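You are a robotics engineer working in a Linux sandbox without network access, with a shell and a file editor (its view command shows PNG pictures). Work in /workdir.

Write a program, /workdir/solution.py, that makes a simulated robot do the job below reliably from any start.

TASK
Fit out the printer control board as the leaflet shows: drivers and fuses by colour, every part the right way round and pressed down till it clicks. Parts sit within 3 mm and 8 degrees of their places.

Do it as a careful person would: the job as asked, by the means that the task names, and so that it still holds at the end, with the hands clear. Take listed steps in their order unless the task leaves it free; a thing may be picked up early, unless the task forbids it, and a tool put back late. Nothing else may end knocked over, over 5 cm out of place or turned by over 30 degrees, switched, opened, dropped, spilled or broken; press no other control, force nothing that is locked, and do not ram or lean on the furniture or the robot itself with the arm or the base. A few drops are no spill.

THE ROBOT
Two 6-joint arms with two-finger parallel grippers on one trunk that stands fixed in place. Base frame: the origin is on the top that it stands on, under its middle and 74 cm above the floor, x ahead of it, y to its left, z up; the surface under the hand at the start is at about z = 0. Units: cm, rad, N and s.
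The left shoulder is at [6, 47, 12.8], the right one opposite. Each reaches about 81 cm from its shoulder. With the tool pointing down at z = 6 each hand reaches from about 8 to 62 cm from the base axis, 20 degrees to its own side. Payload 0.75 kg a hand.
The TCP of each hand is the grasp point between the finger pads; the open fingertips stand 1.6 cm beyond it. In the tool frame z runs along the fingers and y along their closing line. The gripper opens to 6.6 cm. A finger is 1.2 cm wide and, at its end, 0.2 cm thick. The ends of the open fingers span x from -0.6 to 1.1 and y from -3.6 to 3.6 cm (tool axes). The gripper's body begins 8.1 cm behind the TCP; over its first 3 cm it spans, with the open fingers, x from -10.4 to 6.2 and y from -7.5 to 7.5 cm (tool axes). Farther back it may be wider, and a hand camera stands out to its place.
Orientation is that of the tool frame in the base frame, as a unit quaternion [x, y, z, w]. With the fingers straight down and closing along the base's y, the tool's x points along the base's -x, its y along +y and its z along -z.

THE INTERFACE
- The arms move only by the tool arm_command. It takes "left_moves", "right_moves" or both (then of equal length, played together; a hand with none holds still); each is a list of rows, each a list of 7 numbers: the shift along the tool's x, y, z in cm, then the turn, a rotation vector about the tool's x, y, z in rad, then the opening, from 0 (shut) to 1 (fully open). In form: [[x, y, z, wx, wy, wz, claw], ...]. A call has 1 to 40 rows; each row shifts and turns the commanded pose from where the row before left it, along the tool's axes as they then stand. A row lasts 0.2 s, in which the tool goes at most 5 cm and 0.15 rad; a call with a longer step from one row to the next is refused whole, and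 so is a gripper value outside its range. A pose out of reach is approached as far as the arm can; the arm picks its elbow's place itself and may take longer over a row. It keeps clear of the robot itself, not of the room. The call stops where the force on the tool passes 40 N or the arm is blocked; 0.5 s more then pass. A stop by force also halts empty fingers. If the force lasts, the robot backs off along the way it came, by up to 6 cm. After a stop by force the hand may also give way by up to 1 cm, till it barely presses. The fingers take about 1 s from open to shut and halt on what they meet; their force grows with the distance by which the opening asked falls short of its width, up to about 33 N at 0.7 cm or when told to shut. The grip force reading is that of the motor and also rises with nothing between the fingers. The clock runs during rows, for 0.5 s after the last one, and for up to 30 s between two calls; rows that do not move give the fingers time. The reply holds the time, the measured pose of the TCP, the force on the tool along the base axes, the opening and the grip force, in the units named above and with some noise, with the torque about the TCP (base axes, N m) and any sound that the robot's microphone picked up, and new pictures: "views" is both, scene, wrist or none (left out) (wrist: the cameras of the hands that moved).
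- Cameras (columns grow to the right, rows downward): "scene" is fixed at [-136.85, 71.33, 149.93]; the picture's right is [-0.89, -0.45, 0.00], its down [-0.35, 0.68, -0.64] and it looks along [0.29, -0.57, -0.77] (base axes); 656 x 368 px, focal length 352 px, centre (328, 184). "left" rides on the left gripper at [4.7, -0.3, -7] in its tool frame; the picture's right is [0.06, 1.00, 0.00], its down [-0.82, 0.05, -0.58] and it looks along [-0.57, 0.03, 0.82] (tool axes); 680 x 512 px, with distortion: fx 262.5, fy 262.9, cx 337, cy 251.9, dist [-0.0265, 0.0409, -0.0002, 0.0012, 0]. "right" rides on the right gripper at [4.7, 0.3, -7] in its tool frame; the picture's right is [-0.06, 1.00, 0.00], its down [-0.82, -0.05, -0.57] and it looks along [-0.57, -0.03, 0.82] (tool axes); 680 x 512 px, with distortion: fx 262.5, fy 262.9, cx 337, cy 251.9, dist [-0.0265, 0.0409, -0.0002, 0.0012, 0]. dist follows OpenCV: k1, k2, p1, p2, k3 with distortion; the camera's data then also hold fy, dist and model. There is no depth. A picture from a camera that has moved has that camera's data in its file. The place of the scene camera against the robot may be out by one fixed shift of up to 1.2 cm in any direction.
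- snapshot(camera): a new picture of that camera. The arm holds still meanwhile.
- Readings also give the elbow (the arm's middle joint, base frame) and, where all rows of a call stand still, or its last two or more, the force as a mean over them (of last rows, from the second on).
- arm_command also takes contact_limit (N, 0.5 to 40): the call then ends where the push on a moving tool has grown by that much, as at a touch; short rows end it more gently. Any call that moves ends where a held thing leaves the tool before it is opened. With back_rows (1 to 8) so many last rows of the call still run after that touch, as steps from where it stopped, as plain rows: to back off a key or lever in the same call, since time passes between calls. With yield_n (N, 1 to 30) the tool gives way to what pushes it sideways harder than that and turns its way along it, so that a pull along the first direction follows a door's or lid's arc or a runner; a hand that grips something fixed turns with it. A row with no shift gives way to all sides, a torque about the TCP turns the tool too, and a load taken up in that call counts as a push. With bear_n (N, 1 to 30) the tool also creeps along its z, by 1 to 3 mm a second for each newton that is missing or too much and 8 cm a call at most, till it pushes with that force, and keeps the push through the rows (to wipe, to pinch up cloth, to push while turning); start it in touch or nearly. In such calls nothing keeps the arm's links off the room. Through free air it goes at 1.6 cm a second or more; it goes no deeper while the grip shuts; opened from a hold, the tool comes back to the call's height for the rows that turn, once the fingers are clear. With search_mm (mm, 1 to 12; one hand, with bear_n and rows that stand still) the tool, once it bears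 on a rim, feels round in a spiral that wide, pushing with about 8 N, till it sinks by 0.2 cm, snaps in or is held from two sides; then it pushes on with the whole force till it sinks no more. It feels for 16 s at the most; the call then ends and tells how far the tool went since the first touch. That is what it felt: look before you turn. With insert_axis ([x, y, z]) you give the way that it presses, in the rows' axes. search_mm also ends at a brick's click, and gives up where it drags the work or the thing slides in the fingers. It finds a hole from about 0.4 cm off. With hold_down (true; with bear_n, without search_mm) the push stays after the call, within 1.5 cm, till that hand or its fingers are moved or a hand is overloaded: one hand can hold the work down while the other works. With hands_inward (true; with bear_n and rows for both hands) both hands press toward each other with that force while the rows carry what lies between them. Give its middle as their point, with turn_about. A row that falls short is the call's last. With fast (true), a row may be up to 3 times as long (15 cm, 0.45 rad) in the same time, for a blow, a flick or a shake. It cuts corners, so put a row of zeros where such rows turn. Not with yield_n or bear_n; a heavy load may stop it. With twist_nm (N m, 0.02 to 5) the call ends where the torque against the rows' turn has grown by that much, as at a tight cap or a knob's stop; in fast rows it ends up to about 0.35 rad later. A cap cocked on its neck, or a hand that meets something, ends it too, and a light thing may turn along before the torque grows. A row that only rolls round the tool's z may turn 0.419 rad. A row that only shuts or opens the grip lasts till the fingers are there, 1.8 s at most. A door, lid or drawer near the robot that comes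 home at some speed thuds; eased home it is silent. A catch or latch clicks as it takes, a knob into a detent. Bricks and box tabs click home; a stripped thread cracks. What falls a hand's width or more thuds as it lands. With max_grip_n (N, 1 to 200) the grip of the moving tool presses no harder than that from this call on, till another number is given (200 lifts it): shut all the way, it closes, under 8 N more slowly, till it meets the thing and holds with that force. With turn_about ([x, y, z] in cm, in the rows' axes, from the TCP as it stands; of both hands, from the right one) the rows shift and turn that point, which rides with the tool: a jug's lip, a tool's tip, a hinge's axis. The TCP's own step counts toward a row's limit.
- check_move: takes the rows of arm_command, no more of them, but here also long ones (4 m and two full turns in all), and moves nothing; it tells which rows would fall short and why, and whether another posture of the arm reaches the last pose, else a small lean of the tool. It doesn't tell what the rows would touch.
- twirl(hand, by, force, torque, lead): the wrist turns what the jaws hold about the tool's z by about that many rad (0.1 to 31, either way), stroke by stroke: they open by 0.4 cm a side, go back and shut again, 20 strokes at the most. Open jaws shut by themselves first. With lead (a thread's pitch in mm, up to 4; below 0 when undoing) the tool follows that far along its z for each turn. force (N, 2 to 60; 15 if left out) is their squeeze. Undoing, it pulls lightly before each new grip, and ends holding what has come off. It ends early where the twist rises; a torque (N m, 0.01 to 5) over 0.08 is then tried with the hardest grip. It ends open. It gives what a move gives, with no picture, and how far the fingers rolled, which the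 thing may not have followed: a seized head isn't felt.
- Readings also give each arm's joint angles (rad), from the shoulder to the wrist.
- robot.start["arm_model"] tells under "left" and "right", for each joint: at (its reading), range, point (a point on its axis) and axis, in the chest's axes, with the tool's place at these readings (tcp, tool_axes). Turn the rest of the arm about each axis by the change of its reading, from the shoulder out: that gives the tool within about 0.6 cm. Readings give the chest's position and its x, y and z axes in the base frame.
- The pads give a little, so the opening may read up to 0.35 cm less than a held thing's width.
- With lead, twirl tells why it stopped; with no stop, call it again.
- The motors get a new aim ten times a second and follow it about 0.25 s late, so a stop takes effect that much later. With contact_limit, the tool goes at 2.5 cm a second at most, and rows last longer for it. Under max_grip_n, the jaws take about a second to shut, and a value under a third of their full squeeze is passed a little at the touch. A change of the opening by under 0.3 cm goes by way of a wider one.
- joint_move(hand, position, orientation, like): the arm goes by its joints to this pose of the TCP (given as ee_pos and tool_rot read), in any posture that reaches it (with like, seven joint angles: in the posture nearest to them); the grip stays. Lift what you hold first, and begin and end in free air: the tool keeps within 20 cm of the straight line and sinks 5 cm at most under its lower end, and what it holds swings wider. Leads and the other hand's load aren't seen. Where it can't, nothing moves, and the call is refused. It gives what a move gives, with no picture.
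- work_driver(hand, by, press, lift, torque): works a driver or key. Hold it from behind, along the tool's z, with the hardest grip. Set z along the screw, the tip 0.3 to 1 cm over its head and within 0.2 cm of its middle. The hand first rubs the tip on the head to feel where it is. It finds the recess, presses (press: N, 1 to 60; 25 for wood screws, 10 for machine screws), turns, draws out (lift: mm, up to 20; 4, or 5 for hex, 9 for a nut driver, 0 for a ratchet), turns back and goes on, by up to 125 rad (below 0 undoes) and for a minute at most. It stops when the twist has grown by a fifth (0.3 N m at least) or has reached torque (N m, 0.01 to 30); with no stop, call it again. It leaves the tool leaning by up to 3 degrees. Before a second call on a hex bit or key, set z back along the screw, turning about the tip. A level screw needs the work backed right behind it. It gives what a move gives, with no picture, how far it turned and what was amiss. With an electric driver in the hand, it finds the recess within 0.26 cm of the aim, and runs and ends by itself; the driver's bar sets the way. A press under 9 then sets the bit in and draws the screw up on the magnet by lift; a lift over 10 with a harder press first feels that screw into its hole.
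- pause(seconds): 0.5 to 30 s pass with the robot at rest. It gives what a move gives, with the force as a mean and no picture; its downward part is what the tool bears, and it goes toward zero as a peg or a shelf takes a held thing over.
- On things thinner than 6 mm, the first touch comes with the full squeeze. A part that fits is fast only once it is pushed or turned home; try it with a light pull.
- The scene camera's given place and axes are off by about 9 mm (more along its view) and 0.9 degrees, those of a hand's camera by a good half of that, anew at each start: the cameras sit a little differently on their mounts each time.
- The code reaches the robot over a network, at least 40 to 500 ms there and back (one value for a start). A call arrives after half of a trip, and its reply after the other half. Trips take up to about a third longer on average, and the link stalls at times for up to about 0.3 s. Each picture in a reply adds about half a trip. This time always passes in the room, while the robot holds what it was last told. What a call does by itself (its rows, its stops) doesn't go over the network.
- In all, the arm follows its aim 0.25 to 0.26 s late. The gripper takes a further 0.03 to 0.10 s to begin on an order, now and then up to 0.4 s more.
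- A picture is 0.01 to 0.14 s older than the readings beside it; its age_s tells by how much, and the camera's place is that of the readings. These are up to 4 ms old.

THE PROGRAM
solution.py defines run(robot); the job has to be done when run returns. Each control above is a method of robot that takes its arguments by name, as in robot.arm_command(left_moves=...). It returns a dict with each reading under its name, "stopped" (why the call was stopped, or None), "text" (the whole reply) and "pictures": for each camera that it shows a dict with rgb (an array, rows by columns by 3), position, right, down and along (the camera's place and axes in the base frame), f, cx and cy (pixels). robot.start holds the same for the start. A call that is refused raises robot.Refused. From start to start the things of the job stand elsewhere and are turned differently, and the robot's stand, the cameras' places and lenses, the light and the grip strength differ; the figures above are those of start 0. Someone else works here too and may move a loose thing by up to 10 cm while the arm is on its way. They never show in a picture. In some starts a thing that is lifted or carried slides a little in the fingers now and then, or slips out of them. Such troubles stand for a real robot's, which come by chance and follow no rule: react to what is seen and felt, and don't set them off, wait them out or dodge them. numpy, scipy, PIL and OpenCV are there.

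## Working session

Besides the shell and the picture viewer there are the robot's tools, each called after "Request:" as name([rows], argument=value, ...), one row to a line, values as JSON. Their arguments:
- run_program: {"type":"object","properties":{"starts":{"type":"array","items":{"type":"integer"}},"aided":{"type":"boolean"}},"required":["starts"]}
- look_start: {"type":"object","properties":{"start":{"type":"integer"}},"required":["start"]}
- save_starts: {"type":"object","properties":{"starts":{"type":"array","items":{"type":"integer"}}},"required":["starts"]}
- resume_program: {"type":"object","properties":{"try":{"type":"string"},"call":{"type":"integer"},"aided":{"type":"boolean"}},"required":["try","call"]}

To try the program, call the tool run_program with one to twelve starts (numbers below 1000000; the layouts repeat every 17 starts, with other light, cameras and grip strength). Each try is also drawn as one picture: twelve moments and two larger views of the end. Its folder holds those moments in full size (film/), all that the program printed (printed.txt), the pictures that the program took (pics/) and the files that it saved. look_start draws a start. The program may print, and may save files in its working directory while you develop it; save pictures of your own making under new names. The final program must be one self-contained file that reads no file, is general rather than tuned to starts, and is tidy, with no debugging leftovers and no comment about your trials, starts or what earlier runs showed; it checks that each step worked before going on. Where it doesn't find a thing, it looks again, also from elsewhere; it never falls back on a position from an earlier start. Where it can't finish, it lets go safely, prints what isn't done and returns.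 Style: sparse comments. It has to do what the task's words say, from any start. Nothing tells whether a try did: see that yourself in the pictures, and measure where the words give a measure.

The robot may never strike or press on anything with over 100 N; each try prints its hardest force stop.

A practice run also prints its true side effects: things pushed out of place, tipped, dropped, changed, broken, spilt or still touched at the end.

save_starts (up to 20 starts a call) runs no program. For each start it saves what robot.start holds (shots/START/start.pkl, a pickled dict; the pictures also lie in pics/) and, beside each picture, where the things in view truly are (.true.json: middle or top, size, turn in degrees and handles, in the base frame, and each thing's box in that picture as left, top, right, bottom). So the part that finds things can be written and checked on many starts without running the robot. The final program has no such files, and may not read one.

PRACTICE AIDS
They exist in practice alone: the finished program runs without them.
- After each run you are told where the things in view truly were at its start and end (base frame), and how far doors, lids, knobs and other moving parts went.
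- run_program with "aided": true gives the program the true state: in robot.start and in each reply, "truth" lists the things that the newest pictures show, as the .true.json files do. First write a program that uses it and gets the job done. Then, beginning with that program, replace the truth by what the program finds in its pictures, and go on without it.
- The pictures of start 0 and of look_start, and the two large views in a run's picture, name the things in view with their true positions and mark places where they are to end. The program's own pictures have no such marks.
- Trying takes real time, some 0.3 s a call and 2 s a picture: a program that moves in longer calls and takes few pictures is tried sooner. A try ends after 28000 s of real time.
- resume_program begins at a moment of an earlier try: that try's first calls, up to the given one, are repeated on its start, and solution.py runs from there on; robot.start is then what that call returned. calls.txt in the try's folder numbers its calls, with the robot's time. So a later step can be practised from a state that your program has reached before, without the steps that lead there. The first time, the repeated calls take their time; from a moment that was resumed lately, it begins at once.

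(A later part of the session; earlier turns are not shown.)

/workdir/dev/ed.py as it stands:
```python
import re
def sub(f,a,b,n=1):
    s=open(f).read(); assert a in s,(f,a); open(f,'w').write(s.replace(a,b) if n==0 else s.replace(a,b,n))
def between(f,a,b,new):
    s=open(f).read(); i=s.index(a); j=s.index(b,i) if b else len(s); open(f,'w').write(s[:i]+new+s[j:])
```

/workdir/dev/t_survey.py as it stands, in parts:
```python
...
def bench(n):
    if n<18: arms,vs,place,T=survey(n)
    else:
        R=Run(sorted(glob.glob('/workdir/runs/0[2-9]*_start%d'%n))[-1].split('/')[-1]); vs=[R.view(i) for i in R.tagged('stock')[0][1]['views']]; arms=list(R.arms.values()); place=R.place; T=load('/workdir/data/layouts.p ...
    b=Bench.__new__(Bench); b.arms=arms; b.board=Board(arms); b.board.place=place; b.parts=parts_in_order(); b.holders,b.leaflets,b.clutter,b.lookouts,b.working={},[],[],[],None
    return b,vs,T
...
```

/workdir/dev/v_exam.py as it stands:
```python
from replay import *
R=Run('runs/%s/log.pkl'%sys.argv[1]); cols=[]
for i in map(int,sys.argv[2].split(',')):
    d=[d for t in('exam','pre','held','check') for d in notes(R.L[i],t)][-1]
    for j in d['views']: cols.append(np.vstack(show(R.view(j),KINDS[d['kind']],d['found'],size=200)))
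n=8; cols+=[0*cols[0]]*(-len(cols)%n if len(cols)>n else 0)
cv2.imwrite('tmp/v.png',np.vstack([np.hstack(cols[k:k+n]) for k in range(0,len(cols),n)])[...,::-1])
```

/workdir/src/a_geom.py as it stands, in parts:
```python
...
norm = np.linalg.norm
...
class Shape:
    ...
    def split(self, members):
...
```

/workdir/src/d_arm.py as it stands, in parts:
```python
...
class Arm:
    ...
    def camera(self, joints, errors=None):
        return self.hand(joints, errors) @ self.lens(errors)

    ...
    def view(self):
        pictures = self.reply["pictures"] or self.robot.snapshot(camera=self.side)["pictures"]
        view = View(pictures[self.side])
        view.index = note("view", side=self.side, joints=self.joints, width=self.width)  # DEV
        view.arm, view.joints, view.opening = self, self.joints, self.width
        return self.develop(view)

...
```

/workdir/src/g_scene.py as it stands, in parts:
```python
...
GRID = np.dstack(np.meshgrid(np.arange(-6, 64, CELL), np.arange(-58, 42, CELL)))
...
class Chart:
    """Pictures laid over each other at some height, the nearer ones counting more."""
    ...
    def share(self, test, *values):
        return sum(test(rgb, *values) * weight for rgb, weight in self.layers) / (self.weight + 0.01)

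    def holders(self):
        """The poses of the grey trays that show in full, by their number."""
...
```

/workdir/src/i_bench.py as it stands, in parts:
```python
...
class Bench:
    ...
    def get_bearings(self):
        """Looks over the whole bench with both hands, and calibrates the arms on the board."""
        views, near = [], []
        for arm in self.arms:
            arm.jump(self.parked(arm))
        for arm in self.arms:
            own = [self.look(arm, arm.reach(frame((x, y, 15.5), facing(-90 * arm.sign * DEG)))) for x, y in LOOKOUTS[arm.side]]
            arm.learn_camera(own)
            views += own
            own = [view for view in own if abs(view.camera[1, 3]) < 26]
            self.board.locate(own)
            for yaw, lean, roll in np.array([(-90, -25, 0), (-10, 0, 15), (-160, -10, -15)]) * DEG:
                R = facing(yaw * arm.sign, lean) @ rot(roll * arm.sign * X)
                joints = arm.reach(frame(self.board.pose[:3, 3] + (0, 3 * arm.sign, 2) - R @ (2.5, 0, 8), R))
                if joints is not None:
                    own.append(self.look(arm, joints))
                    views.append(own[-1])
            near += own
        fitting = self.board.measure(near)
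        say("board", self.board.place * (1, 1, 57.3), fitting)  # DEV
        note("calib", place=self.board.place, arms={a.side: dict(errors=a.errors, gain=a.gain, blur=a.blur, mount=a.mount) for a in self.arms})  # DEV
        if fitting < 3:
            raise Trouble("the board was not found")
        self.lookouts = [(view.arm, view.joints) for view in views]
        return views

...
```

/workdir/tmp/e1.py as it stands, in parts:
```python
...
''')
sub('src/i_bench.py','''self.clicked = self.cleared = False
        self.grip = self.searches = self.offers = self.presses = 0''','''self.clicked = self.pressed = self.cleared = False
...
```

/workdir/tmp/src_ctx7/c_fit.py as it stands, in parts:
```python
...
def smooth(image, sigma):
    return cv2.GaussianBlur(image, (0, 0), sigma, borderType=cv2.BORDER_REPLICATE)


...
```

```bash
cd /workdir; ./py dev/v_exam.py 023_start30 31,41; for s in 18 19 22 25 28 29 33; do grep stock runs/023_start$s/out.txt | cut -c1-620; done; sed -n 1,99p src/g_scene.py; cat src/c_fit.py
```

```text
23 stock purple driver [30.3 21.8 1.4]; red driver [39.0 16.0 0.6]; yellow driver [37.8 23.7 1.5]; pink driver [20.9 7.0 1.2]; heat sink [6.6 7.8 0.7]; heat sink [38.6 4.1 0.7]; heat sink [13.0 -6.4 0.8]; heat sink None; radio [19.7 35.2 1.6]; brown fuse [2.6 -19.7 0.3]; red fuse [22.2 -35.8 0.5]; blue fuse [11.8 -15.9 1.4]; wide plug [43.0 -18.1 1.5]; narrow plug [33.3 30.2 1.1]; relay [32.7 -10.3 0.6]; stick [24.7 17.0 3.1]; card [25.0 22.4 2.2];
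23 stock purple driver [24.2 25.9 0.5]; red driver [38.7 2.6 0.3]; yellow driver [38.8 17.7 0.2]; pink driver [26.8 13.6 0.7]; heat sink [34.4 4.0 0.6]; heat sink [12.3 14.2 0.9]; heat sink [41.3 11.6 0.9]; heat sink [29.9 -32.8 0.9]; radio [25.3 -36.3 1.1]; brown fuse [26.0 -17.0 0.6]; red fuse [4.1 -16.3 0.2]; blue fuse [25.8 -0.3 1.8]; wide plug [40.1 -1.8 1.0]; narrow plug [8.6 -6.4 1.0]; relay [37.0 -7.0 1.5]; stick [21.1 13.3 2.6]; card [21.6 18.8 2.2];
23 stock purple driver [25.4 18.5 1.1]; red driver [46.5 1.9 0.4]; yellow driver None; pink driver [30.0 10.4 0.2]; heat sink [41.8 2.8 0.8]; heat sink [38.7 -5.9 0.8]; heat sink [45.8 -6.7 0.7]; heat sink [17.5 -10.6 0.8]; radio [28.6 0.9 1.3]; brown fuse [18.1 -5.0 0.3]; red fuse None; blue fuse [26.9 -9.3 1.8]; wide plug [46.1 -22.3 0.6]; narrow plug None; relay [22.5 -5.4 2.0]; stick [19.4 14.8 3.6]; card [19.0 20.1 2.2];
23 stock purple driver [38.3 26.8 1.1]; red driver [43.0 6.8 0.4]; yellow driver None; pink driver [27.8 8.5 0.3]; heat sink [33.4 -2.9 0.6]; heat sink [12.5 -5.4 0.8]; heat sink [16.7 10.6 0.9]; heat sink [40.4 -24.2 0.7]; radio [37.7 -14.8 0.2]; brown fuse [27.9 -3.0 2.3]; red fuse [7.6 -8.2 0.1]; blue fuse [10.9 -13.2 -0.0]; wide plug [23.5 -17.7 1.2]; narrow plug [34.8 -6.5 1.1]; relay [37.3 3.0 1.5]; stick [21.9 12.9 3.0]; card [21.8 18.3 2.2];
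23 stock purple driver [25.8 17.3 1.0]; red driver [40.1 10.2 1.2]; yellow driver [25.9 24.1 0.2]; pink driver [25.7 12.8 1.1]; heat sink [13.3 15.5 0.9]; heat sink [42.0 -22.0 0.5]; heat sink None; heat sink None; radio [11.8 0.7 0.9]; brown fuse [15.4 -26.7 2.1]; red fuse None; blue fuse [11.6 -8.7 0.2]; wide plug [31.5 -18.0 0.6]; narrow plug [35.1 -1.7 0.9]; relay [37.8 -5.3 1.4]; stick [20.2 12.5 3.3]; card [20.6 17.7 2.2];
23 stock purple driver [28.3 20.7 1.0]; red driver [42.6 4.9 0.5]; yellow driver None; pink driver None; heat sink [36.0 -4.1 0.7]; heat sink [35.3 3.7 0.8]; heat sink [43.0 9.7 0.8]; heat sink [39.9 -14.6 1.0]; radio [24.4 -7.9 1.4]; brown fuse [19.3 -12.3 1.6]; red fuse [3.2 -23.1 0.3]; blue fuse [12.2 -11.7 0.3]; wide plug [41.2 -9.0 1.1]; narrow plug [11.4 -30.8 1.5]; relay [15.1 -17.4 1.0]; stick [21.2 18.3 2.9]; card None;
23 stock purple driver None; red driver [30.9 13.9 1.0]; yellow driver None; pink driver [34.5 5.1 0.2]; heat sink [35.1 0.2 0.6]; heat sink [33.9 -8.6 0.7]; heat sink [39.5 -10.8 0.8]; heat sink None; radio [41.2 -14.8 0.3]; brown fuse [7.0 -19.6 0.2]; red fuse [17.3 -26.8 -0.2]; blue fuse [21.7 -21.3 0.8]; wide plug [9.7 -7.7 1.2]; narrow plug [36.4 -25.6 1.1]; relay [21.7 -13.7 2.1]; stick [20.1 13.5 3.4]; card [20.4 18.7 2.2];
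from f_space import *

# ---------------------------------------------------------------- recognising a part

SPAN = 1.3
SUPPORTS = np.array([0, 0.65, PCB, PCB + 0.7])
YAWS = np.arange(0, 360, 20) * DEG
UPS = sorted((np.array(up) / norm(up) for up in itertools.product((0, 1, -1), repeat=3) if any(up)), key=np.count_nonzero)


def surprise(squares):
    return np.log1p(np.minimum(squares, 3000) / 120)


class Crop(View):
    """The piece of a picture round a point, with the colour and the depth of what is known to lie there."""

    def __init__(self, view, point, radius, resolution, space):
        spot = carry(inv(view.camera), point)
        pixels = view.focal[0] / max(spot[2], 1)
        scale, half = min(1, resolution / pixels), int(min(radius * pixels * norm(view.rays(view.project(spot))), 250))
        corner = view.project(spot).astype(int) - half
        rgb, clear = (view.patch(image, *corner, *corner + 2 * half) for image in (view.rgb, view.clear))
        self.width = self.height = max(int(2 * half * scale), 1)
        scale, size = self.width / (2 * half), (self.width, self.height)
        self.rgb, self.clear = (cv2.resize(image, size, interpolation=cv2.INTER_AREA) for image in (rgb, clear))
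        self.focal, self.centre = view.focal * scale, (view.centre - corner + 0.5) * scale - 0.5
        self.camera, self.blur, self.pixels = view.camera, max(view.blur * scale, 0.55), pixels * scale
        rays = self.rays((np.indices((56, 56))[::-1].reshape(2, -1).T + 0.5) * self.width / 56 - 0.5)
        self.known, depth = (each.reshape(56, 56) for each in space.cast(self.camera[:3, 3], rays @ self.camera[:3, :3].T))
        self.depth = cv2.resize(np.where(self.known == "mat", np.inf, depth), size, interpolation=cv2.INTER_NEAREST_EXACT)


class Patch(Crop):
    """A crop that tells how much better a part's colours explain each pixel than the known things do."""

    def __init__(self, view, kind, point, resolution, space):
        super().__init__(view, point, norm(kind.shape.size) / 2 + SPAN, resolution, space)
        size = self.clear.shape
        self.strange = np.full(size, surprise(np.inf), np.float32)
        for colour in np.unique(self.known):
            mask = (self.known == colour).astype(np.uint8)
            inner, outer = (cv2.resize(each, size) > 0 for each in (mask, grow(mask, 2)))
            miss = self.miss("steel" if colour == "mirror" else colour) + 0.8
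            if colour in ("mat", "tray", "lacquer") and self.clear[inner].any():
                ground = nearest_shade(np.median(self.rgb[inner & (self.clear > 0)], 0)[None, None], COLOURS[colour])[0, 0]
                light = np.clip(self.rgb @ ground / (ground @ ground), 0.62, 1.15)
                miss = surprise(((self.rgb - light[..., None] * ground) ** 2).sum(2))
            self.strange[outer] = np.minimum(self.strange, miss)[outer]
        self.gains = {colour: self.clear * (self.strange - 0.3 - self.miss(colour)) for colour in set(kind.shape.colours)}
        self.gains["mirror"] = 0 * self.strange
        own = kind.telling if kind.colour == "black" else [kind.colour]
        likely = np.maximum(np.max([self.gains[colour] for colour in own], 0) - 0.5, 0)
        self.agreeing = {colour: self.miss(colour) < np.clip(self.strange - 0.6, 0.7, 1.6) for colour in kind.telling}
        self.likely = cv2.morphologyEx(likely, cv2.MORPH_OPEN, np.ones((2 * int(0.5 + self.blur) + 1,) * 2))
        self.foreign, self.halo = 1 - np.minimum(likely / 1.5, 1), 0.5 if kind.colour == "black" else 0.9

    def miss(self, colour):
        return surprise(((self.rgb - nearest_shade(self.rgb, COLOURS[colour])) ** 2).sum(2))

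    def scores(self, shape, T, places):
        """How well a shape's colours fit, turned as in T, with its middle at each of some places."""
        T = inv(self.camera) @ T
        middle, pixels = self.project(carry(T, shape.middle)), self.project(carry(T, shape.corners))
        window = np.r_[pixels.min(0), pixels.max(0) + 2].astype(int)
        groups, total = shape.group[shape.draw(self, T, window, 2)], 0 * self.strange
        for colour, gain in self.gains.items():
            mask = np.array([0] + [c == colour != "mirror" for c in shape.colours], np.float32)[groups]
            if mask.sum() > 12:
                mask = cv2.resize(mask, None, fx=0.5, fy=0.5, interpolation=cv2.INTER_AREA)
                total = total + cv2.filter2D(gain, -1, mask, anchor=np.rint(middle - window[:2]).astype(int).tolist(),
                                             borderType=cv2.BORDER_CONSTANT)
        return map_coordinates(total, self.project(carry(inv(self.camera), places)).T[::-1], order=1) * self.worth(T)

    def worth(self, T):
        """The area that a pixel stands for."""
        return T[2, 3] ** 3 / norm(T[:3, 3]) / self.focal.prod()


def merit(match):
    """For a drawn part: how much better it explains its pixels than the known things do, its area, how much of its
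    telling colours shows, how much of them should, and how rough the match is."""
    (x0, y0, x1, y1), view, colours = match.window, match.view, np.array(match.shape.colours)
    near, cover = (match.pixels[0] + y0, match.pixels[1] + x0), match.cover[match.pixels][:, 1:]
    allowed = nearest_shade(match.paints[None], [COLOURS[colour] for colour in colours])[0]
    miss = surprise(((match.residual + cover @ (match.paints - allowed)) ** 2).sum(1))
    # Metal mirrors any colour, so it only has to stand out from what lies behind it.
    backdrops = [match.behind[match.pixels], *match.paints[(colours != "metal") & (cover.max(0) > 0.9)]]
    contrast = surprise(np.min([((view.rgb[near] - backdrop) ** 2).sum(1) for backdrop in backdrops], 0))
    glint = np.maximum(view.strange[near], contrast) + 0.7 * np.minimum(contrast, 1.5) - 1.9
    metal = np.clip(4 * cover @ (colours == "metal") - 0.5, 0, 1)
    plain = np.minimum(cover @ np.where(colours == "mirror", 0.45, 3), 1) * (1 - metal)
    beyond = np.ones_like(view.clear)
    beyond[y0:y1, x0:x1] = match.cover[..., 0] > 0.9
    beside = beyond & (cv2.distanceTransform(beyond, cv2.DIST_L2, 3) < view.halo * view.pixels)
    score = plain @ (view.strange[near] - miss) + metal @ glint - (view.likely * beside).sum()
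    agreeing = np.concatenate([mask[near][cover @ (colours == colour) > 0.85] for colour, mask in view.agreeing.items()])
    return np.array([score, cover.sum(), agreeing.sum(), agreeing.size, plain @ miss]) * view.worth(match.T)

from b_models import *

# ---------------------------------------------------------------- matching shapes to pictures

FINE = 4


def smooth(image, sigma):
    return cv2.GaussianBlur(image, (0, 0), sigma, borderType=cv2.BORDER_REPLICATE)


def grow(mask, pixels):
    return cv2.dilate(mask, cv2.getStructuringElement(cv2.MORPH_ELLIPSE, (2 * pixels + 1,) * 2))


class View:
    """A hand camera's picture without its distortion."""

    foreign = depth = None

    def __init__(self, picture):
        self.focal, self.centre = np.array([picture["f"], picture["fy"]]), np.array([picture["cx"], picture["cy"]])
        K = np.array([[picture["f"], 0, picture["cx"]], [0, picture["fy"], picture["cy"]], [0, 0, 1]])
        raw = np.asarray(picture["rgb"], np.float32)
        self.height, self.width = raw.shape[:2]
        u, v = cv2.initUndistortRectifyMap(K, np.array(picture["dist"], float), None, K, raw.shape[1::-1], cv2.CV_32F)
        self.rgb = np.maximum(cv2.remap(raw, u, v, cv2.INTER_CUBIC, borderMode=cv2.BORDER_REPLICATE), 0)
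        self.inside = ((u > 1) & (v > 1) & (u < self.width - 2) & (v < self.height - 2)).astype(np.uint8)
        self.clear = self.inside

    def project(self, points):
        return points[..., :2] / np.maximum(points[..., 2:], 0.5) * self.focal + self.centre

    def rays(self, pixels):
        xy = (np.asarray(pixels, float) - self.centre) / self.focal
        return np.concatenate([xy, np.ones_like(xy[..., :1])], -1)

    def window(self, points, margin):
        if points[:, 2].min() < 2:
            return None
        pixels = self.project(points)
        x0, y0 = np.maximum(pixels.min(0) - margin, 0).astype(int)
        x1, y1 = np.minimum(pixels.max(0) + margin + 1, (self.width, self.height)).astype(int)
        return (x0, y0, x1, y1) if min(x1 - x0, y1 - y0) > margin + 3 else None

    def patch(self, image, x0, y0, x1, y1):
        """A part of a picture or mask, filled with zeros beyond its edges."""
        shift = np.array([[1, 0, -x0], [0, 1, -y0]], float)
        return cv2.warpAffine(image, shift, (int(x1 - x0), int(y1 - y0)), flags=cv2.INTER_NEAREST)

    def blank(self, mask, points, margin=0):
        hull = cv2.convexHull(np.rint(self.project(points)).astype(np.int32))
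        cv2.fillConvexPoly(mask, hull, 0)
        if margin:
            cv2.polylines(mask, [hull], True, 0, 2 * margin)


class Match:
    """A shape drawn at a pose in the camera's frame, in the colours that suit the picture best."""

    def __init__(self, view, shape, T, soften=0.0):
        self.T, self.seen = T, 0.0
        blur = np.hypot(view.blur, soften)
        self.window = view.window(carry(T, shape.corners), int(4 + 3 * blur))
        if self.window is None:
            return
        x0, y0, x1, y1 = self.window
        h, w, count = y1 - y0, x1 - x0, len(shape.colours) + 1
        usable = view.clear[y0:y1, x0:x1].astype(np.float32)
        if not usable.any():
            return
        faces = shape.draw(view, T, self.window, FINE)
        cells = shape.group[faces].reshape(h, FINE, w, FINE) + count * np.arange(h * w).reshape(h, 1, w, 1)
        cover = np.bincount(cells.ravel(), minlength=h * w * count).astype(np.float32).reshape(h, w, count)
        cover = smooth(cover / FINE ** 2, blur)
        outside = cover[..., 0]
        normals = shape.normals @ T[:3, :3].T
        planes = np.vstack([np.zeros(3), normals / (shape.offsets + normals @ T[:3, 3] - 1e-9)[:, None]])
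        self.rays = view.rays(np.dstack(np.meshgrid(np.arange(x0, x1), np.arange(y0, y1))))
        depths = carry(T, shape.corners)[:, 2]
        nearness = grow((planes[faces[FINE // 2::FINE, FINE // 2::FINE]] * self.rays).sum(2).astype(np.float32), 2)
        nearness = np.where(nearness > 0, nearness, cv2.dilate(nearness, np.ones((9, 9), np.uint8)))
        self.nearness = np.clip(nearness, 1 / depths.max(), 1 / depths.min())
        if view.depth is not None:
            usable *= view.depth[y0:y1, x0:x1] * self.nearness > 0.985
        self.area = ((1 - outside) * usable).sum()
        if self.area < 12:
            return
        self.seen = self.area / (1 - outside).sum()
        image = view.rgb[y0:y1, x0:x1]
        if soften:
            image = smooth(image, soften)
        trust = np.clip(20 * outside - 19, 0, 1) * (usable + 0.01)
        if view.foreign is not None:
            trust = trust * (view.foreign[y0:y1, x0:x1] ** 4 + 1e-4)
        known = np.dstack([image * trust[..., None], trust])
        known = smooth(known, 1.2 * blur + 0.4) + 0.003 * smooth(known, 3 * blur + 2)
        behind = known[..., :3] / (known[..., 3:] + 1e-9)
        self.pixels = near = np.nonzero((outside < 0.995) & (usable > 0))
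        A, wanted = cover[near][:, 1:], image[near] - outside[near][:, None] * behind[near]
        shares = A @ shape.alike
        mean = (shares ** 3).T @ image[near] / ((shares ** 3).sum(0)[:, None] + 1e-9)
        tie = 0.1 + 2 * shares.max(0)[:, None] ** 3
        weight = np.ones(len(A), np.float32)
        for _ in range(2):
            weighted = A.T * weight
            self.paints = np.linalg.solve(weighted @ A + tie * np.eye(count - 1), weighted @ wanted + tie * mean)
            self.paints = np.clip(self.paints, 0, 280).astype(np.float32)
            self.residual = wanted - A @ self.paints
            squares = (self.residual ** 2).sum(1)
            self.noise = np.median(squares) + 30
            weight = 1 / (1 + squares / (6 * self.noise))
        self.view, self.shape, self.cover = view, shape, cover
        self.behind, self.weight, self.usable, self.blur = behind, weight, usable, blur

    def equations(self):
        """Normal equations for a nudge of the pose."""
        near, view, T = self.pixels, self.view, self.T
        layers = np.dstack([self.cover[..., 1:] @ self.paints, self.cover[..., 0]])
        kernel = np.array([[1, -8, 0, 8, -1]], np.float32) / 12
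        slopes = [cv2.filter2D(layers, -1, k, borderType=cv2.BORDER_REPLICATE)[near] for k in (kernel, kernel.T)]
        gx, gy = (s[:, :3] + s[:, 3:] * self.behind[near] for s in slopes)
        rays, nearness = self.rays[near], self.nearness[near][:, None]
        gx, gy = gx * view.focal[0] * nearness, gy * view.focal[1] * nearness
        gz = -gx * rays[:, :1] - gy * rays[:, 1:2]
        ax, ay, az = (rays / nearness - T[:3, 3]).T[..., None]
        J = np.stack([gx, gy, gz, ay * gz - az * gy, az * gx - ax * gz, ax * gy - ay * gx]).reshape(6, -1)
        weighted = J * np.repeat(self.weight, 3) / (self.noise * 12 * self.blur)
        return weighted @ J.T, -weighted @ self.residual.ravel()


def slide(view, shape, T, reach):
    """Seeks a shape's colours near its drawn place: the shift in pixels, its covariance and the fit from 0 to 1."""
    window = view.window(carry(T, shape.corners), 4)
    if window is None:
        return None
    wide = np.array(window) + (-reach, -reach, reach, reach)
    rgb, clear = view.patch(view.rgb, *wide), view.patch(view.clear, *wide).astype(np.float32)
    groups = shape.group[shape.draw(view, T, window, 1)]
    score, seen = np.zeros((2, 2 * reach + 1, 2 * reach + 1), np.float32)
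    whole = 0
    for colour in set(shape.colours) - {"mirror", "hole", "gold"}:
        mask = np.array([False] + [c == colour for c in shape.colours], np.uint8)[groups]
        if mask.sum() > 0.1 * np.count_nonzero(groups):
            around = grow(mask, 4) * (groups == 0)
            template = mask - around * min(mask.sum() / (around.sum() + 1), 1.0)
            score += cv2.matchTemplate((likeness(rgb, colour) - 0.4) * clear, template.astype(np.float32), cv2.TM_CCORR)
            whole += mask.sum()
            seen += cv2.matchTemplate(clear, mask.astype(np.float32), cv2.TM_CCORR)
    best = np.unravel_index(score.argmax(), score.shape)
    if score[best] < 8 or seen[best] < 0.4 * whole:
        return None
    weight = np.maximum(score / score[best] - 0.85, 0).ravel()
    shifts = np.indices(score.shape)[::-1].reshape(2, -1) - reach
    spread = np.cov(shifts, aweights=weight, bias=True) + 0.5 * np.eye(2)
    return shifts @ weight / weight.sum(), spread, score[best] / (seen[best] + 10)


def pull_in(view, shapes, T, prior, reach):
    """Moves a frame so that its shapes lie where their colours are; also tells how many of them agree."""
    points, pixels, scales = [], [], []
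    for shape in shapes:
        found = slide(view, shape, T, reach)
        if found and found[2] > 0.2:
            points.append(shape.middle)
            pixels.append(view.project(carry(T, shape.middle)) + found[0])
            scales.append(np.linalg.cholesky(inv(found[1])).T)
    if len(points) < 2:
        return T, 0
    root = np.linalg.cholesky(prior).T

    def misses(step):
        return np.einsum("nij,nj->ni", scales, view.project(carry(nudge(T, step), np.array(points))) - pixels)

    step, weight = np.zeros(6), np.full((len(points), 1), 0.2)
    for width in (6, 4, 3, 2, 1.5, 1, 1):
        step = least_squares(lambda s: np.r_[(misses(s) * weight).ravel() * 2, root @ s], step, method="lm").x
        weight = (1 + (misses(step) ** 2).sum(1, keepdims=True) / width ** 2) ** -0.75
    return nudge(T, step), int((norm(misses(step), axis=1) < 2).sum())


def refine(pairs, T, prior, guess=None, rounds=10, soften=0.0, slack=1e-3):
    """The pose near T that suits pairs of a picture and a shape best, what they tell about it, and their matches.

    In each pair, the shape may be out of its place by about `slack`."""
    guess = T if guess is None else guess
    shifts = np.zeros((len(pairs), 3))
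    prior = block_diag(prior, np.eye(shifts.size) / slack ** 2)
    last, stride = np.zeros(len(prior)), 1.3
    for _ in range(rounds):
        H, g, matches = prior.copy(), prior @ np.r_[gap(guess, T), -shifts.ravel()], []
        for k, (view, shape) in enumerate(pairs):
            match = Match(view, shape, inv(view.camera) @ frame(shifts[k]) @ T, soften)
            if match.seen > 0.2:
                A = np.zeros((6, len(prior)))
                A[:3, :3] = A[3:, 3:6] = A[:3, 6 + 3 * k:9 + 3 * k] = view.camera[:3, :3].T
                normal, slope = match.equations()
                H, g, matches = H + A.T @ normal @ A, g + A.T @ slope, matches + [match]
        step = np.linalg.solve(H, g)
        size = step @ H @ step
        along = step @ H @ last / np.sqrt(size * (last @ H @ last) + 1e-12)
        stride = min(1.6 * stride, 4) if along > 0.7 else 1.3 if along > -0.3 else 0.8
        T, shifts, last = nudge(T, stride * step[:6]), shifts + stride * step[6:].reshape(-1, 3), step
        if size < 0.7:
            break
    return T, (H - prior)[:6, :6], matches
```

View /workdir/tmp/v.png

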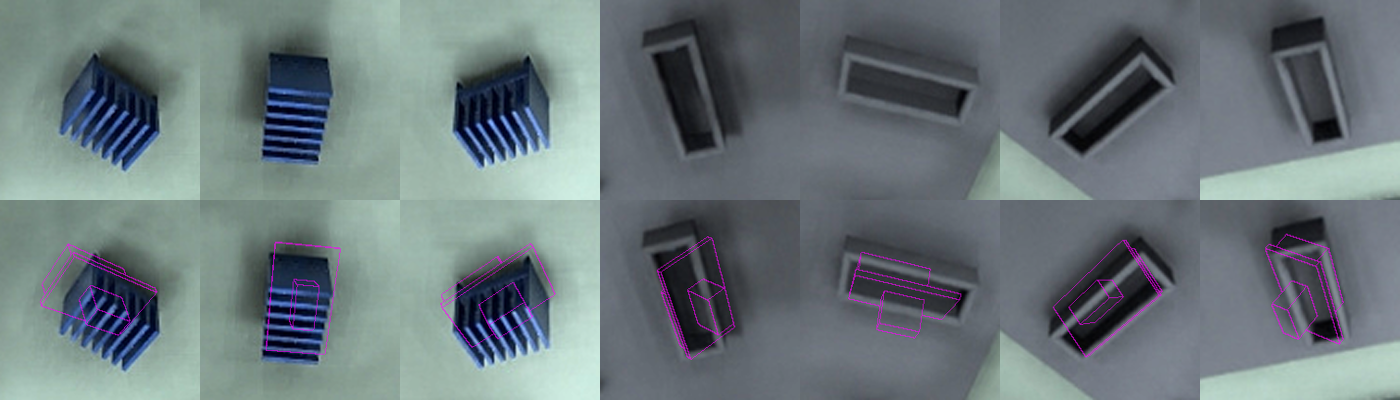

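```bash
cd /workdir; cat dev/t_survey.py; cat src/e_board.py; (./py dev/t_survey.py 18,19,22,25 > tmp/a.txt & ./py dev/t_survey.py 28,29,30,33 > tmp/b.txt; wait); cat tmp/a.txt tmp/b.txt
```

```text
from replay import *
import i_bench,time
from i_bench import *
np.set_printoptions(precision=1,suppress=True)
def bench(n):
    if n<18: arms,vs,place,T=survey(n)
    else:
        R=Run(sorted(glob.glob('/workdir/runs/0[2-9]*_start%d'%n))[-1].split('/')[-1]); vs=[R.view(i) for i in R.tagged('stock')[0][1]['views']]; arms=list(R.arms.values()); place=R.place; T=load('/workdir/data/layouts.pkl')[n%17]
    b=Bench.__new__(Bench); b.arms=arms; b.board=Board(arms); b.board.place=place; b.parts=parts_in_order(); b.holders,b.leaflets,b.clutter,b.lookouts,b.working={},[],[],[],None
    return b,vs,T
if __name__=='__main__':
  for n in map(int,sys.argv[1].split(',')):
    b,vs,T=bench(n); t0=time.process_time(); b.take_stock(vs); out=''
    off=np.mean([b.holders[t['name'][0]=='f'][:3,3]-t['centre'] for t in T if t['name'] in('driver holder','fuse holder')],0)*(1,1,0)
    for p in b.parts:
        tr=[t for t in T if kind_of(t['name']) is p.kind]; near=lambda m:min([norm((m-off-t['centre'])[:2]) for t in tr],default=9)
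        if p.pose is None or near(p.middle)>1.3:
            out+='\n  %s at %s truth %s T%s leads %s'%(p.name,None if p.pose is None else p.middle,[t['centre'] for t in tr][:1],[t['tilt'] for t in tr][:1],' '.join('%.1f/%.1f%s'%(l.score,l.fit,'*' if near(l.middle)<1.6 else '') for l in p.leads[:7]))
    print(n,'%.0fs'%(time.process_time()-t0),out,flush=True)
from d_arm import *

# ---------------------------------------------------------------- the board, which also calibrates the arms


class Board:
    def __init__(self, arms):
        self.arms, self.place, self.sightings = arms, None, []
        self.features = {shape: shape for shape in (*SOCKETS.values(), *CHIPS)}

    @property
    def pose(self):
        return on_table(*self.place)

    @staticmethod
    def seek(view, middle, span, steps):
        """The place on a grid at which the coloured sockets show best, and how well."""
        small = cv2.resize(view.rgb, None, fx=0.5, fy=0.5, interpolation=cv2.INTER_AREA)
        x, y, yaw = (g.ravel() for g in np.meshgrid(*np.linspace(middle - span, middle + span, steps).T))
        score, maps = 0, {}
        for shape in SOCKETS.values():
            colour, (px, py, _) = shape.colours[-1], shape.boxes[-1].mean(0)
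            if colour != "mirror":
                if colour not in maps:
                    spots = likeness(small, colour) * view.clear[::2, ::2]
                    maps[colour] = np.pad(np.sqrt(smooth(spots, 52 / (view.camera[2, 3] - 2))), 1)
                points = np.c_[x + px * np.cos(yaw) - py * np.sin(yaw), y + px * np.sin(yaw) + py * np.cos(yaw), 0 * x + 1.9]
                pixels = np.rint(view.project(carry(inv(view.camera), points)) / 2 + 0.75).astype(int)
                u, v = np.clip(pixels, 0, np.add(small.shape[1::-1], 1)).T
                score = score + maps[colour][v, u]
        best = score.argmax()
        return score[best], np.array([x[best], y[best], yaw[best]])

    def sight(self, view, place, reaches, slack):
        """Fits the board in one picture, starting from a place, and keeps the result if it is sound."""
        T = inv(view.camera) @ on_table(*place)
        prior = np.diag((slack * np.array([1, 1, 1, 0.06, 0.06, 0.06])) ** -2)
        shapes = list(self.features.values())
        for reach in reaches:
            T, agreeing = pull_in(view, shapes, T, prior, reach)
        if agreeing < 6:
            return None
        T, H, _ = refine([(view, shape) for shape in shapes], view.camera @ T, prior, on_table(*place), rounds=12)
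        T, axes = inv(view.camera) @ T, np.kron(np.eye(2), view.camera[:3, :3])
        doubt = inv(axes.T @ H @ axes + 0.01 * prior) + np.diag([0.05] * 3 + [0.002] * 3) ** 2
        self.sightings.append((view.arm, view.joints, T, inv(np.linalg.cholesky(doubt))))
        return T

    def calibrate(self, rounds=3):
        """Finds the board's place and both arms' errors from all sightings; tells how many of them fit."""
        count = len(SPREAD)
        for _ in range(rounds):
            misses, J = np.zeros((len(self.sightings), 6)), np.zeros((len(self.sightings), 6, 3 + 2 * count))
            for k, (arm, joints, T, root) in enumerate(self.sightings):
                def miss(x):
                    return root @ gap(T, inv(arm.camera(joints, x[3:])) @ on_table(*x[:3]))

                own = np.r_[0:3, 3 + count * self.arms.index(arm) + np.arange(count)]
                misses[k], J[k][:, own] = miss(np.r_[self.place, arm.errors]), slopes_of(miss, np.r_[self.place, arm.errors])
            prior = block_diag(1e-3 * np.eye(3), *(arm.certainty for arm in self.arms))
            pull = prior @ np.concatenate([np.zeros(3), *(arm.errors - arm.guess for arm in self.arms)])
            weight = np.ones(len(J))
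            for _ in range(12):
                weighted = J * weight[:, None, None]
                step = -np.linalg.solve(np.einsum("kij,kil->jl", weighted, J) + prior,
                                        np.einsum("kij,ki->j", weighted, misses) + pull)
                weight = 1 / (1 + ((misses + J @ step) ** 2).sum(1) / 25)
            self.place = self.place + step[:3]
            for arm, change in zip(self.arms, step[3:].reshape(2, -1)):
                arm.errors = arm.errors + change
        self.weight = weight
        return min(sum(w > 0.35 for w, sighting in zip(weight, self.sightings) if sighting[0] is arm) for arm in self.arms)

    def locate(self, views):
        found = [self.seek(view, np.array([28, -5, -90 * DEG]), np.array([13, 14, 40 * DEG]), 48) for view in views]
        self.place = np.median([place for _, place in sorted(found, key=lambda f: -f[0])[:3]], 0)

    def measure(self, views):
        for rough in (True, False):
            self.sightings = []
            for view in views:
                if rough:
                    score, place = self.seek(view, self.place, np.array([4.5, 4.5, 11 * DEG]), 34)
                    if score > 2:
                        self.sight(view, place, (30, 15, 6), 1.0)
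                else:
                    self.sight(view, self.place, (10, 5), 0.3)
            fitting = self.calibrate()
            for view in views:
                view.camera = view.arm.camera(view.joints)
        return fitting
18 67s 
19 65s 
22 63s 
25 69s 
28 71s Traceback (most recent call last):
  File "/workdir/dev/t_survey.py", line 14, in <module>
    off=np.mean([b.holders[t['name'][0]=='f'][:3,3]-t['centre'] for t in T if t['name'] in('driver holder','fuse holder')],0)*(1,1,0)
                 ~~~~~~~~~^^^^^^^^^^^^^^^^^^^
KeyError: True
```

```bash
cd /workdir; cat > tmp/e4.py <<'EOF'
from ed import *
sub('src/i_bench.py','''        self.lookouts = [(view.arm, view.joints) for view in views]
''','''        for view in views:
            view.camera = view.arm.camera(view.joints)
            self.lookouts.append((view.arm, view.joints))
''')
sub('dev/t_survey.py',"if t['name'] in('driver holder','fuse holder')]","if t['name'] in('driver holder','fuse holder') and (t['name'][0]=='f') in b.holders]")
sub('dev/t_survey.py',"print(n,","print(n,list(b.holders),len(b.leaflets),")
EOF
./py tmp/e4.py; cat > tmp/w3.py <<'EOF'
from t_survey import *
ims=[]
for n in (29,30,33,28):
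    b,vs,T=bench(n); c=Chart(vs,.6); print(n,{k:v[:2,3] for k,v in c.holders().items()})
    rgb=sum(r*w[...,None] for r,w in c.layers)/(c.weight[...,None]+.01)
    g=smooth(c.share(tinted,-0.02,0.11,30,140),1)
    ims.append(np.hstack([rgb,np.dstack([g*255]*3)])[20:380])
cv2.imwrite('tmp/v.png',np.vstack([np.hstack(ims[:2]),np.hstack(ims[2:])])[...,::-1])
EOF
./py tmp/w3.py
```

```text
29 {0: array([27.4, 18.3])}
30 {0: array([14.6, 18.8]), 1: array([ 27.5, -22.9])}
33 {0: array([26. , 16.2]), 1: array([ 29.3, -23.9])}
28 {0: array([26.2, 15. ]), 1: array([ 24.9, -25.3])}[ WARN:0@3.694] global loadsave.cpp:1063 imwrite_ Unsupported depth image for selected encoder is fallbacked to CV_8U.
```

View /workdir/tmp/v.png

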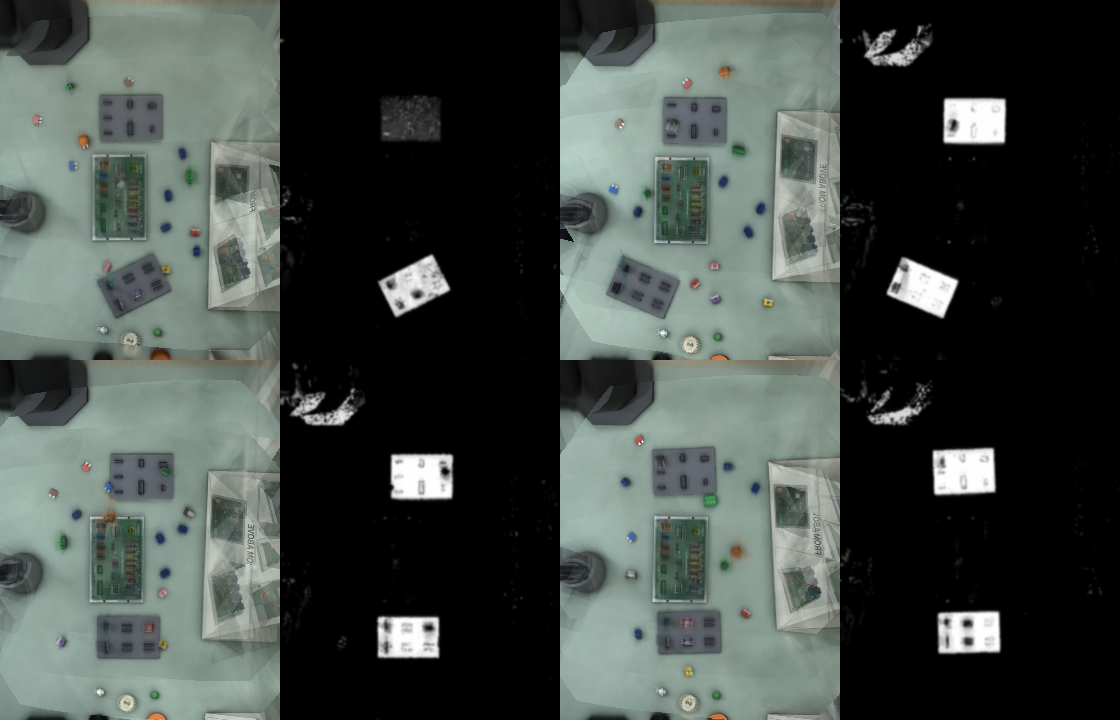

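```bash
cd /workdir; cat > tmp/w4.py <<'EOF'
from t_survey import *
np.set_printoptions(precision=3,suppress=True)
for n in map(int,sys.argv[1].split(',')):
    b,vs,T=bench(n); s=''
    for a,nm in zip(b.arms,('driver holder','fuse holder')):
        c=Chart([v for v in vs if v.arm is a],.6); rgb=sum(r*w[...,None] for r,w in c.layers)/(c.weight[...,None]+1e-6)
        def col(p,r):
            px=rgb[(norm(GRID-p[:2],axis=2)<r)&(c.weight>.02)]; m=np.median(px,0); return '%6.3f %6.3f %3.0f |'%(*np.log(m[::2]/m[1]),m[1])
        s+=col(np.array([t for t in T if t['name']==nm][0]['centre']),4)+col(np.array([42,a.sign*20]),6)+col(np.array([54,-3]),3)+'|'
    print(n,s,flush=True)
EOF
(./py tmp/w4.py 0,1,2,3,4,5,6,7,8,9,10,11,12,13,14,15,16 > tmp/a.txt & ./py tmp/w4.py 18,19,20,21,22,23,25,26,27,28,29,30,33,34 > tmp/b.txt; wait); cat tmp/a.txt tmp/b.txt
```

```text
0 -0.076  0.067  82 |-0.124 -0.077 156 |-0.034 -0.047 213 ||-0.074  0.070  99 |-0.137 -0.061 167 |-0.225 -0.075  75 ||
1 -0.063  0.077  92 |-0.125 -0.075 158 |-0.265 -0.011  54 ||-0.078  0.071 102 |-0.135 -0.065 156 |-0.237 -0.050  61 ||
2 -0.071  0.073  97 |-0.131 -0.068 153 |-0.169 -0.037  78 ||-0.074  0.067 105 |-0.131 -0.062 159 |-0.052 -0.058 147 ||
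3 -0.042  0.057  82 |-0.133 -0.072 157 |-0.155 -0.139  69 ||-0.066  0.063  99 |-0.135 -0.062 163 | 0.084 -0.120  73 ||
4 -0.058  0.073  90 |-0.137 -0.065 162 |-0.127 -0.079  91 ||-0.073  0.072 100 |-0.140 -0.066 147 |-0.134 -0.090  82 ||
5 -0.054  0.090  89 |-0.130 -0.069 157 |-0.060 -0.045 139 ||-0.079  0.064 106 |-0.140 -0.066 152 |-0.055 -0.039 148 ||
6 -0.070  0.066  85 |-0.132 -0.072 159 |-0.049 -0.033 172 ||-0.064  0.070 100 |-0.131 -0.071 155 |-0.072 -0.065 146 ||
7 -0.055  0.084  90 |-0.132 -0.069 153 |-0.282 -0.104  69 ||-0.065  0.070 102 |-0.137 -0.062 151 |-0.038 -0.048 190 ||
8 -0.065  0.062  91 |-0.138 -0.070 152 |-0.032 -0.054 210 ||-0.077  0.066 104 |-0.139 -0.065 156 |-0.238 -0.052  59 ||
9 -0.047  0.090  87 |-0.128 -0.073 151 |-0.028 -0.056 180 ||-0.065  0.069 101 |-0.137 -0.067 150 |-0.031 -0.051 160 ||
10 -0.036  0.067  84 |-0.139 -0.077 146 |-0.006 -0.049 123 ||-0.057  0.064 102 |-0.135 -0.062 159 |-0.051 -0.059 147 ||
11 -0.051  0.080  93 |-0.138 -0.071 154 |-0.194 -0.154  62 ||-0.066  0.071 103 |-0.138 -0.068 154 |-0.027 -0.048 184 ||
12 -0.063  0.073  88 |-0.135 -0.072 152 |-0.037 -0.052 207 ||-0.061  0.063 104 |-0.140 -0.066 158 |-0.171 -0.058  70 ||
13 -0.059  0.070  93 |-0.135 -0.076 159 |-0.069 -0.105 124 ||-0.057  0.068  96 |-0.142 -0.071 154 |-0.051 -0.047 162 ||
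14 -0.070  0.070  91 |-0.131 -0.067 153 |-0.102 -0.081  82 ||-0.070  0.061 109 |-0.137 -0.064 158 |-0.062 -0.048 144 ||
15 -0.053  0.077  93 |-0.137 -0.070 154 |-0.205 -0.177  93 ||-0.032  0.094  93 |-0.148 -0.067 144 | 0.121 -0.164  90 ||
16 -0.055  0.072  91 |-0.132 -0.076 151 |-0.046 -0.034 162 ||-0.055  0.070 101 |-0.137 -0.065 149 |-0.043 -0.044 155 ||
18 -0.057  0.075  93 |-0.136 -0.080 151 |-0.074 -0.057 144 ||-0.070  0.065 108 |-0.140 -0.071 162 |-0.063 -0.044 136 ||
19 -0.060  0.064  99 |-0.132 -0.071 156 |-0.047 -0.070 151 ||-0.075  0.067 104 |-0.136 -0.062 153 |-0.047 -0.061 169 ||
20 -0.029  0.055  83 |-0.135 -0.071 154 |-0.191 -0.132 102 ||-0.073  0.066  97 |-0.144 -0.065 156 |-0.083 -0.082  90 ||
21 -0.055  0.072  91 |-0.137 -0.064 149 |-0.140 -0.100 120 ||-0.063  0.063  97 |-0.143 -0.070 146 |-0.081 -0.074  97 ||
22 -0.051  0.100  84 |-0.128 -0.071 153 |-0.039 -0.045 178 ||-0.070  0.067 103 |-0.143 -0.071 151 |-0.060 -0.046 142 ||
23 -0.060  0.077  85 |-0.135 -0.068 154 |-0.028 -0.039 173 ||-0.060  0.069 100 |-0.134 -0.065 147 |-0.053 -0.051 148 ||
25 -0.054  0.061  87 |-0.132 -0.079 145 |-0.035 -0.048 205 ||-0.065  0.062 102 |-0.136 -0.067 157 |-0.252 -0.075  59 ||
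26 -0.050  0.081  83 |-0.126 -0.070 147 |-0.077 -0.057 150 ||-0.070  0.064 107 |-0.138 -0.067 164 |-0.041 -0.061 139 ||
27 -0.040  0.072  88 |-0.140 -0.072 141 |-0.015 -0.067 149 ||-0.067  0.066 104 |-0.136 -0.065 159 |-0.053 -0.042 148 ||
28 -0.039  0.084  93 |-0.135 -0.071 152 |-0.094 -0.079  98 ||-0.065  0.068 101 |-0.144 -0.068 150 |-0.030 -0.045 179 ||
29 -0.047  0.079  88 |-0.130 -0.073 145 |-0.062 -0.046 202 ||-0.045  0.039  95 |-0.118 -0.077 140 |-0.156 -0.106  64 ||
30 -0.060  0.072  96 |-0.135 -0.072 158 |-0.033 -0.070 138 ||-0.054  0.077 102 |-0.143 -0.064 150 |-0.041 -0.050 149 ||
33 -0.060  0.065  90 |-0.136 -0.067 151 |-0.046 -0.034 173 ||-0.068  0.071 100 |-0.145 -0.066 142 |-0.056 -0.051 154 ||
34 -0.079  0.066  86 |-0.130 -0.072 148 |-0.033 -0.059 173 ||-0.081  0.069 107 |-0.141 -0.063 159 |-0.260 -0.034  61 ||
```

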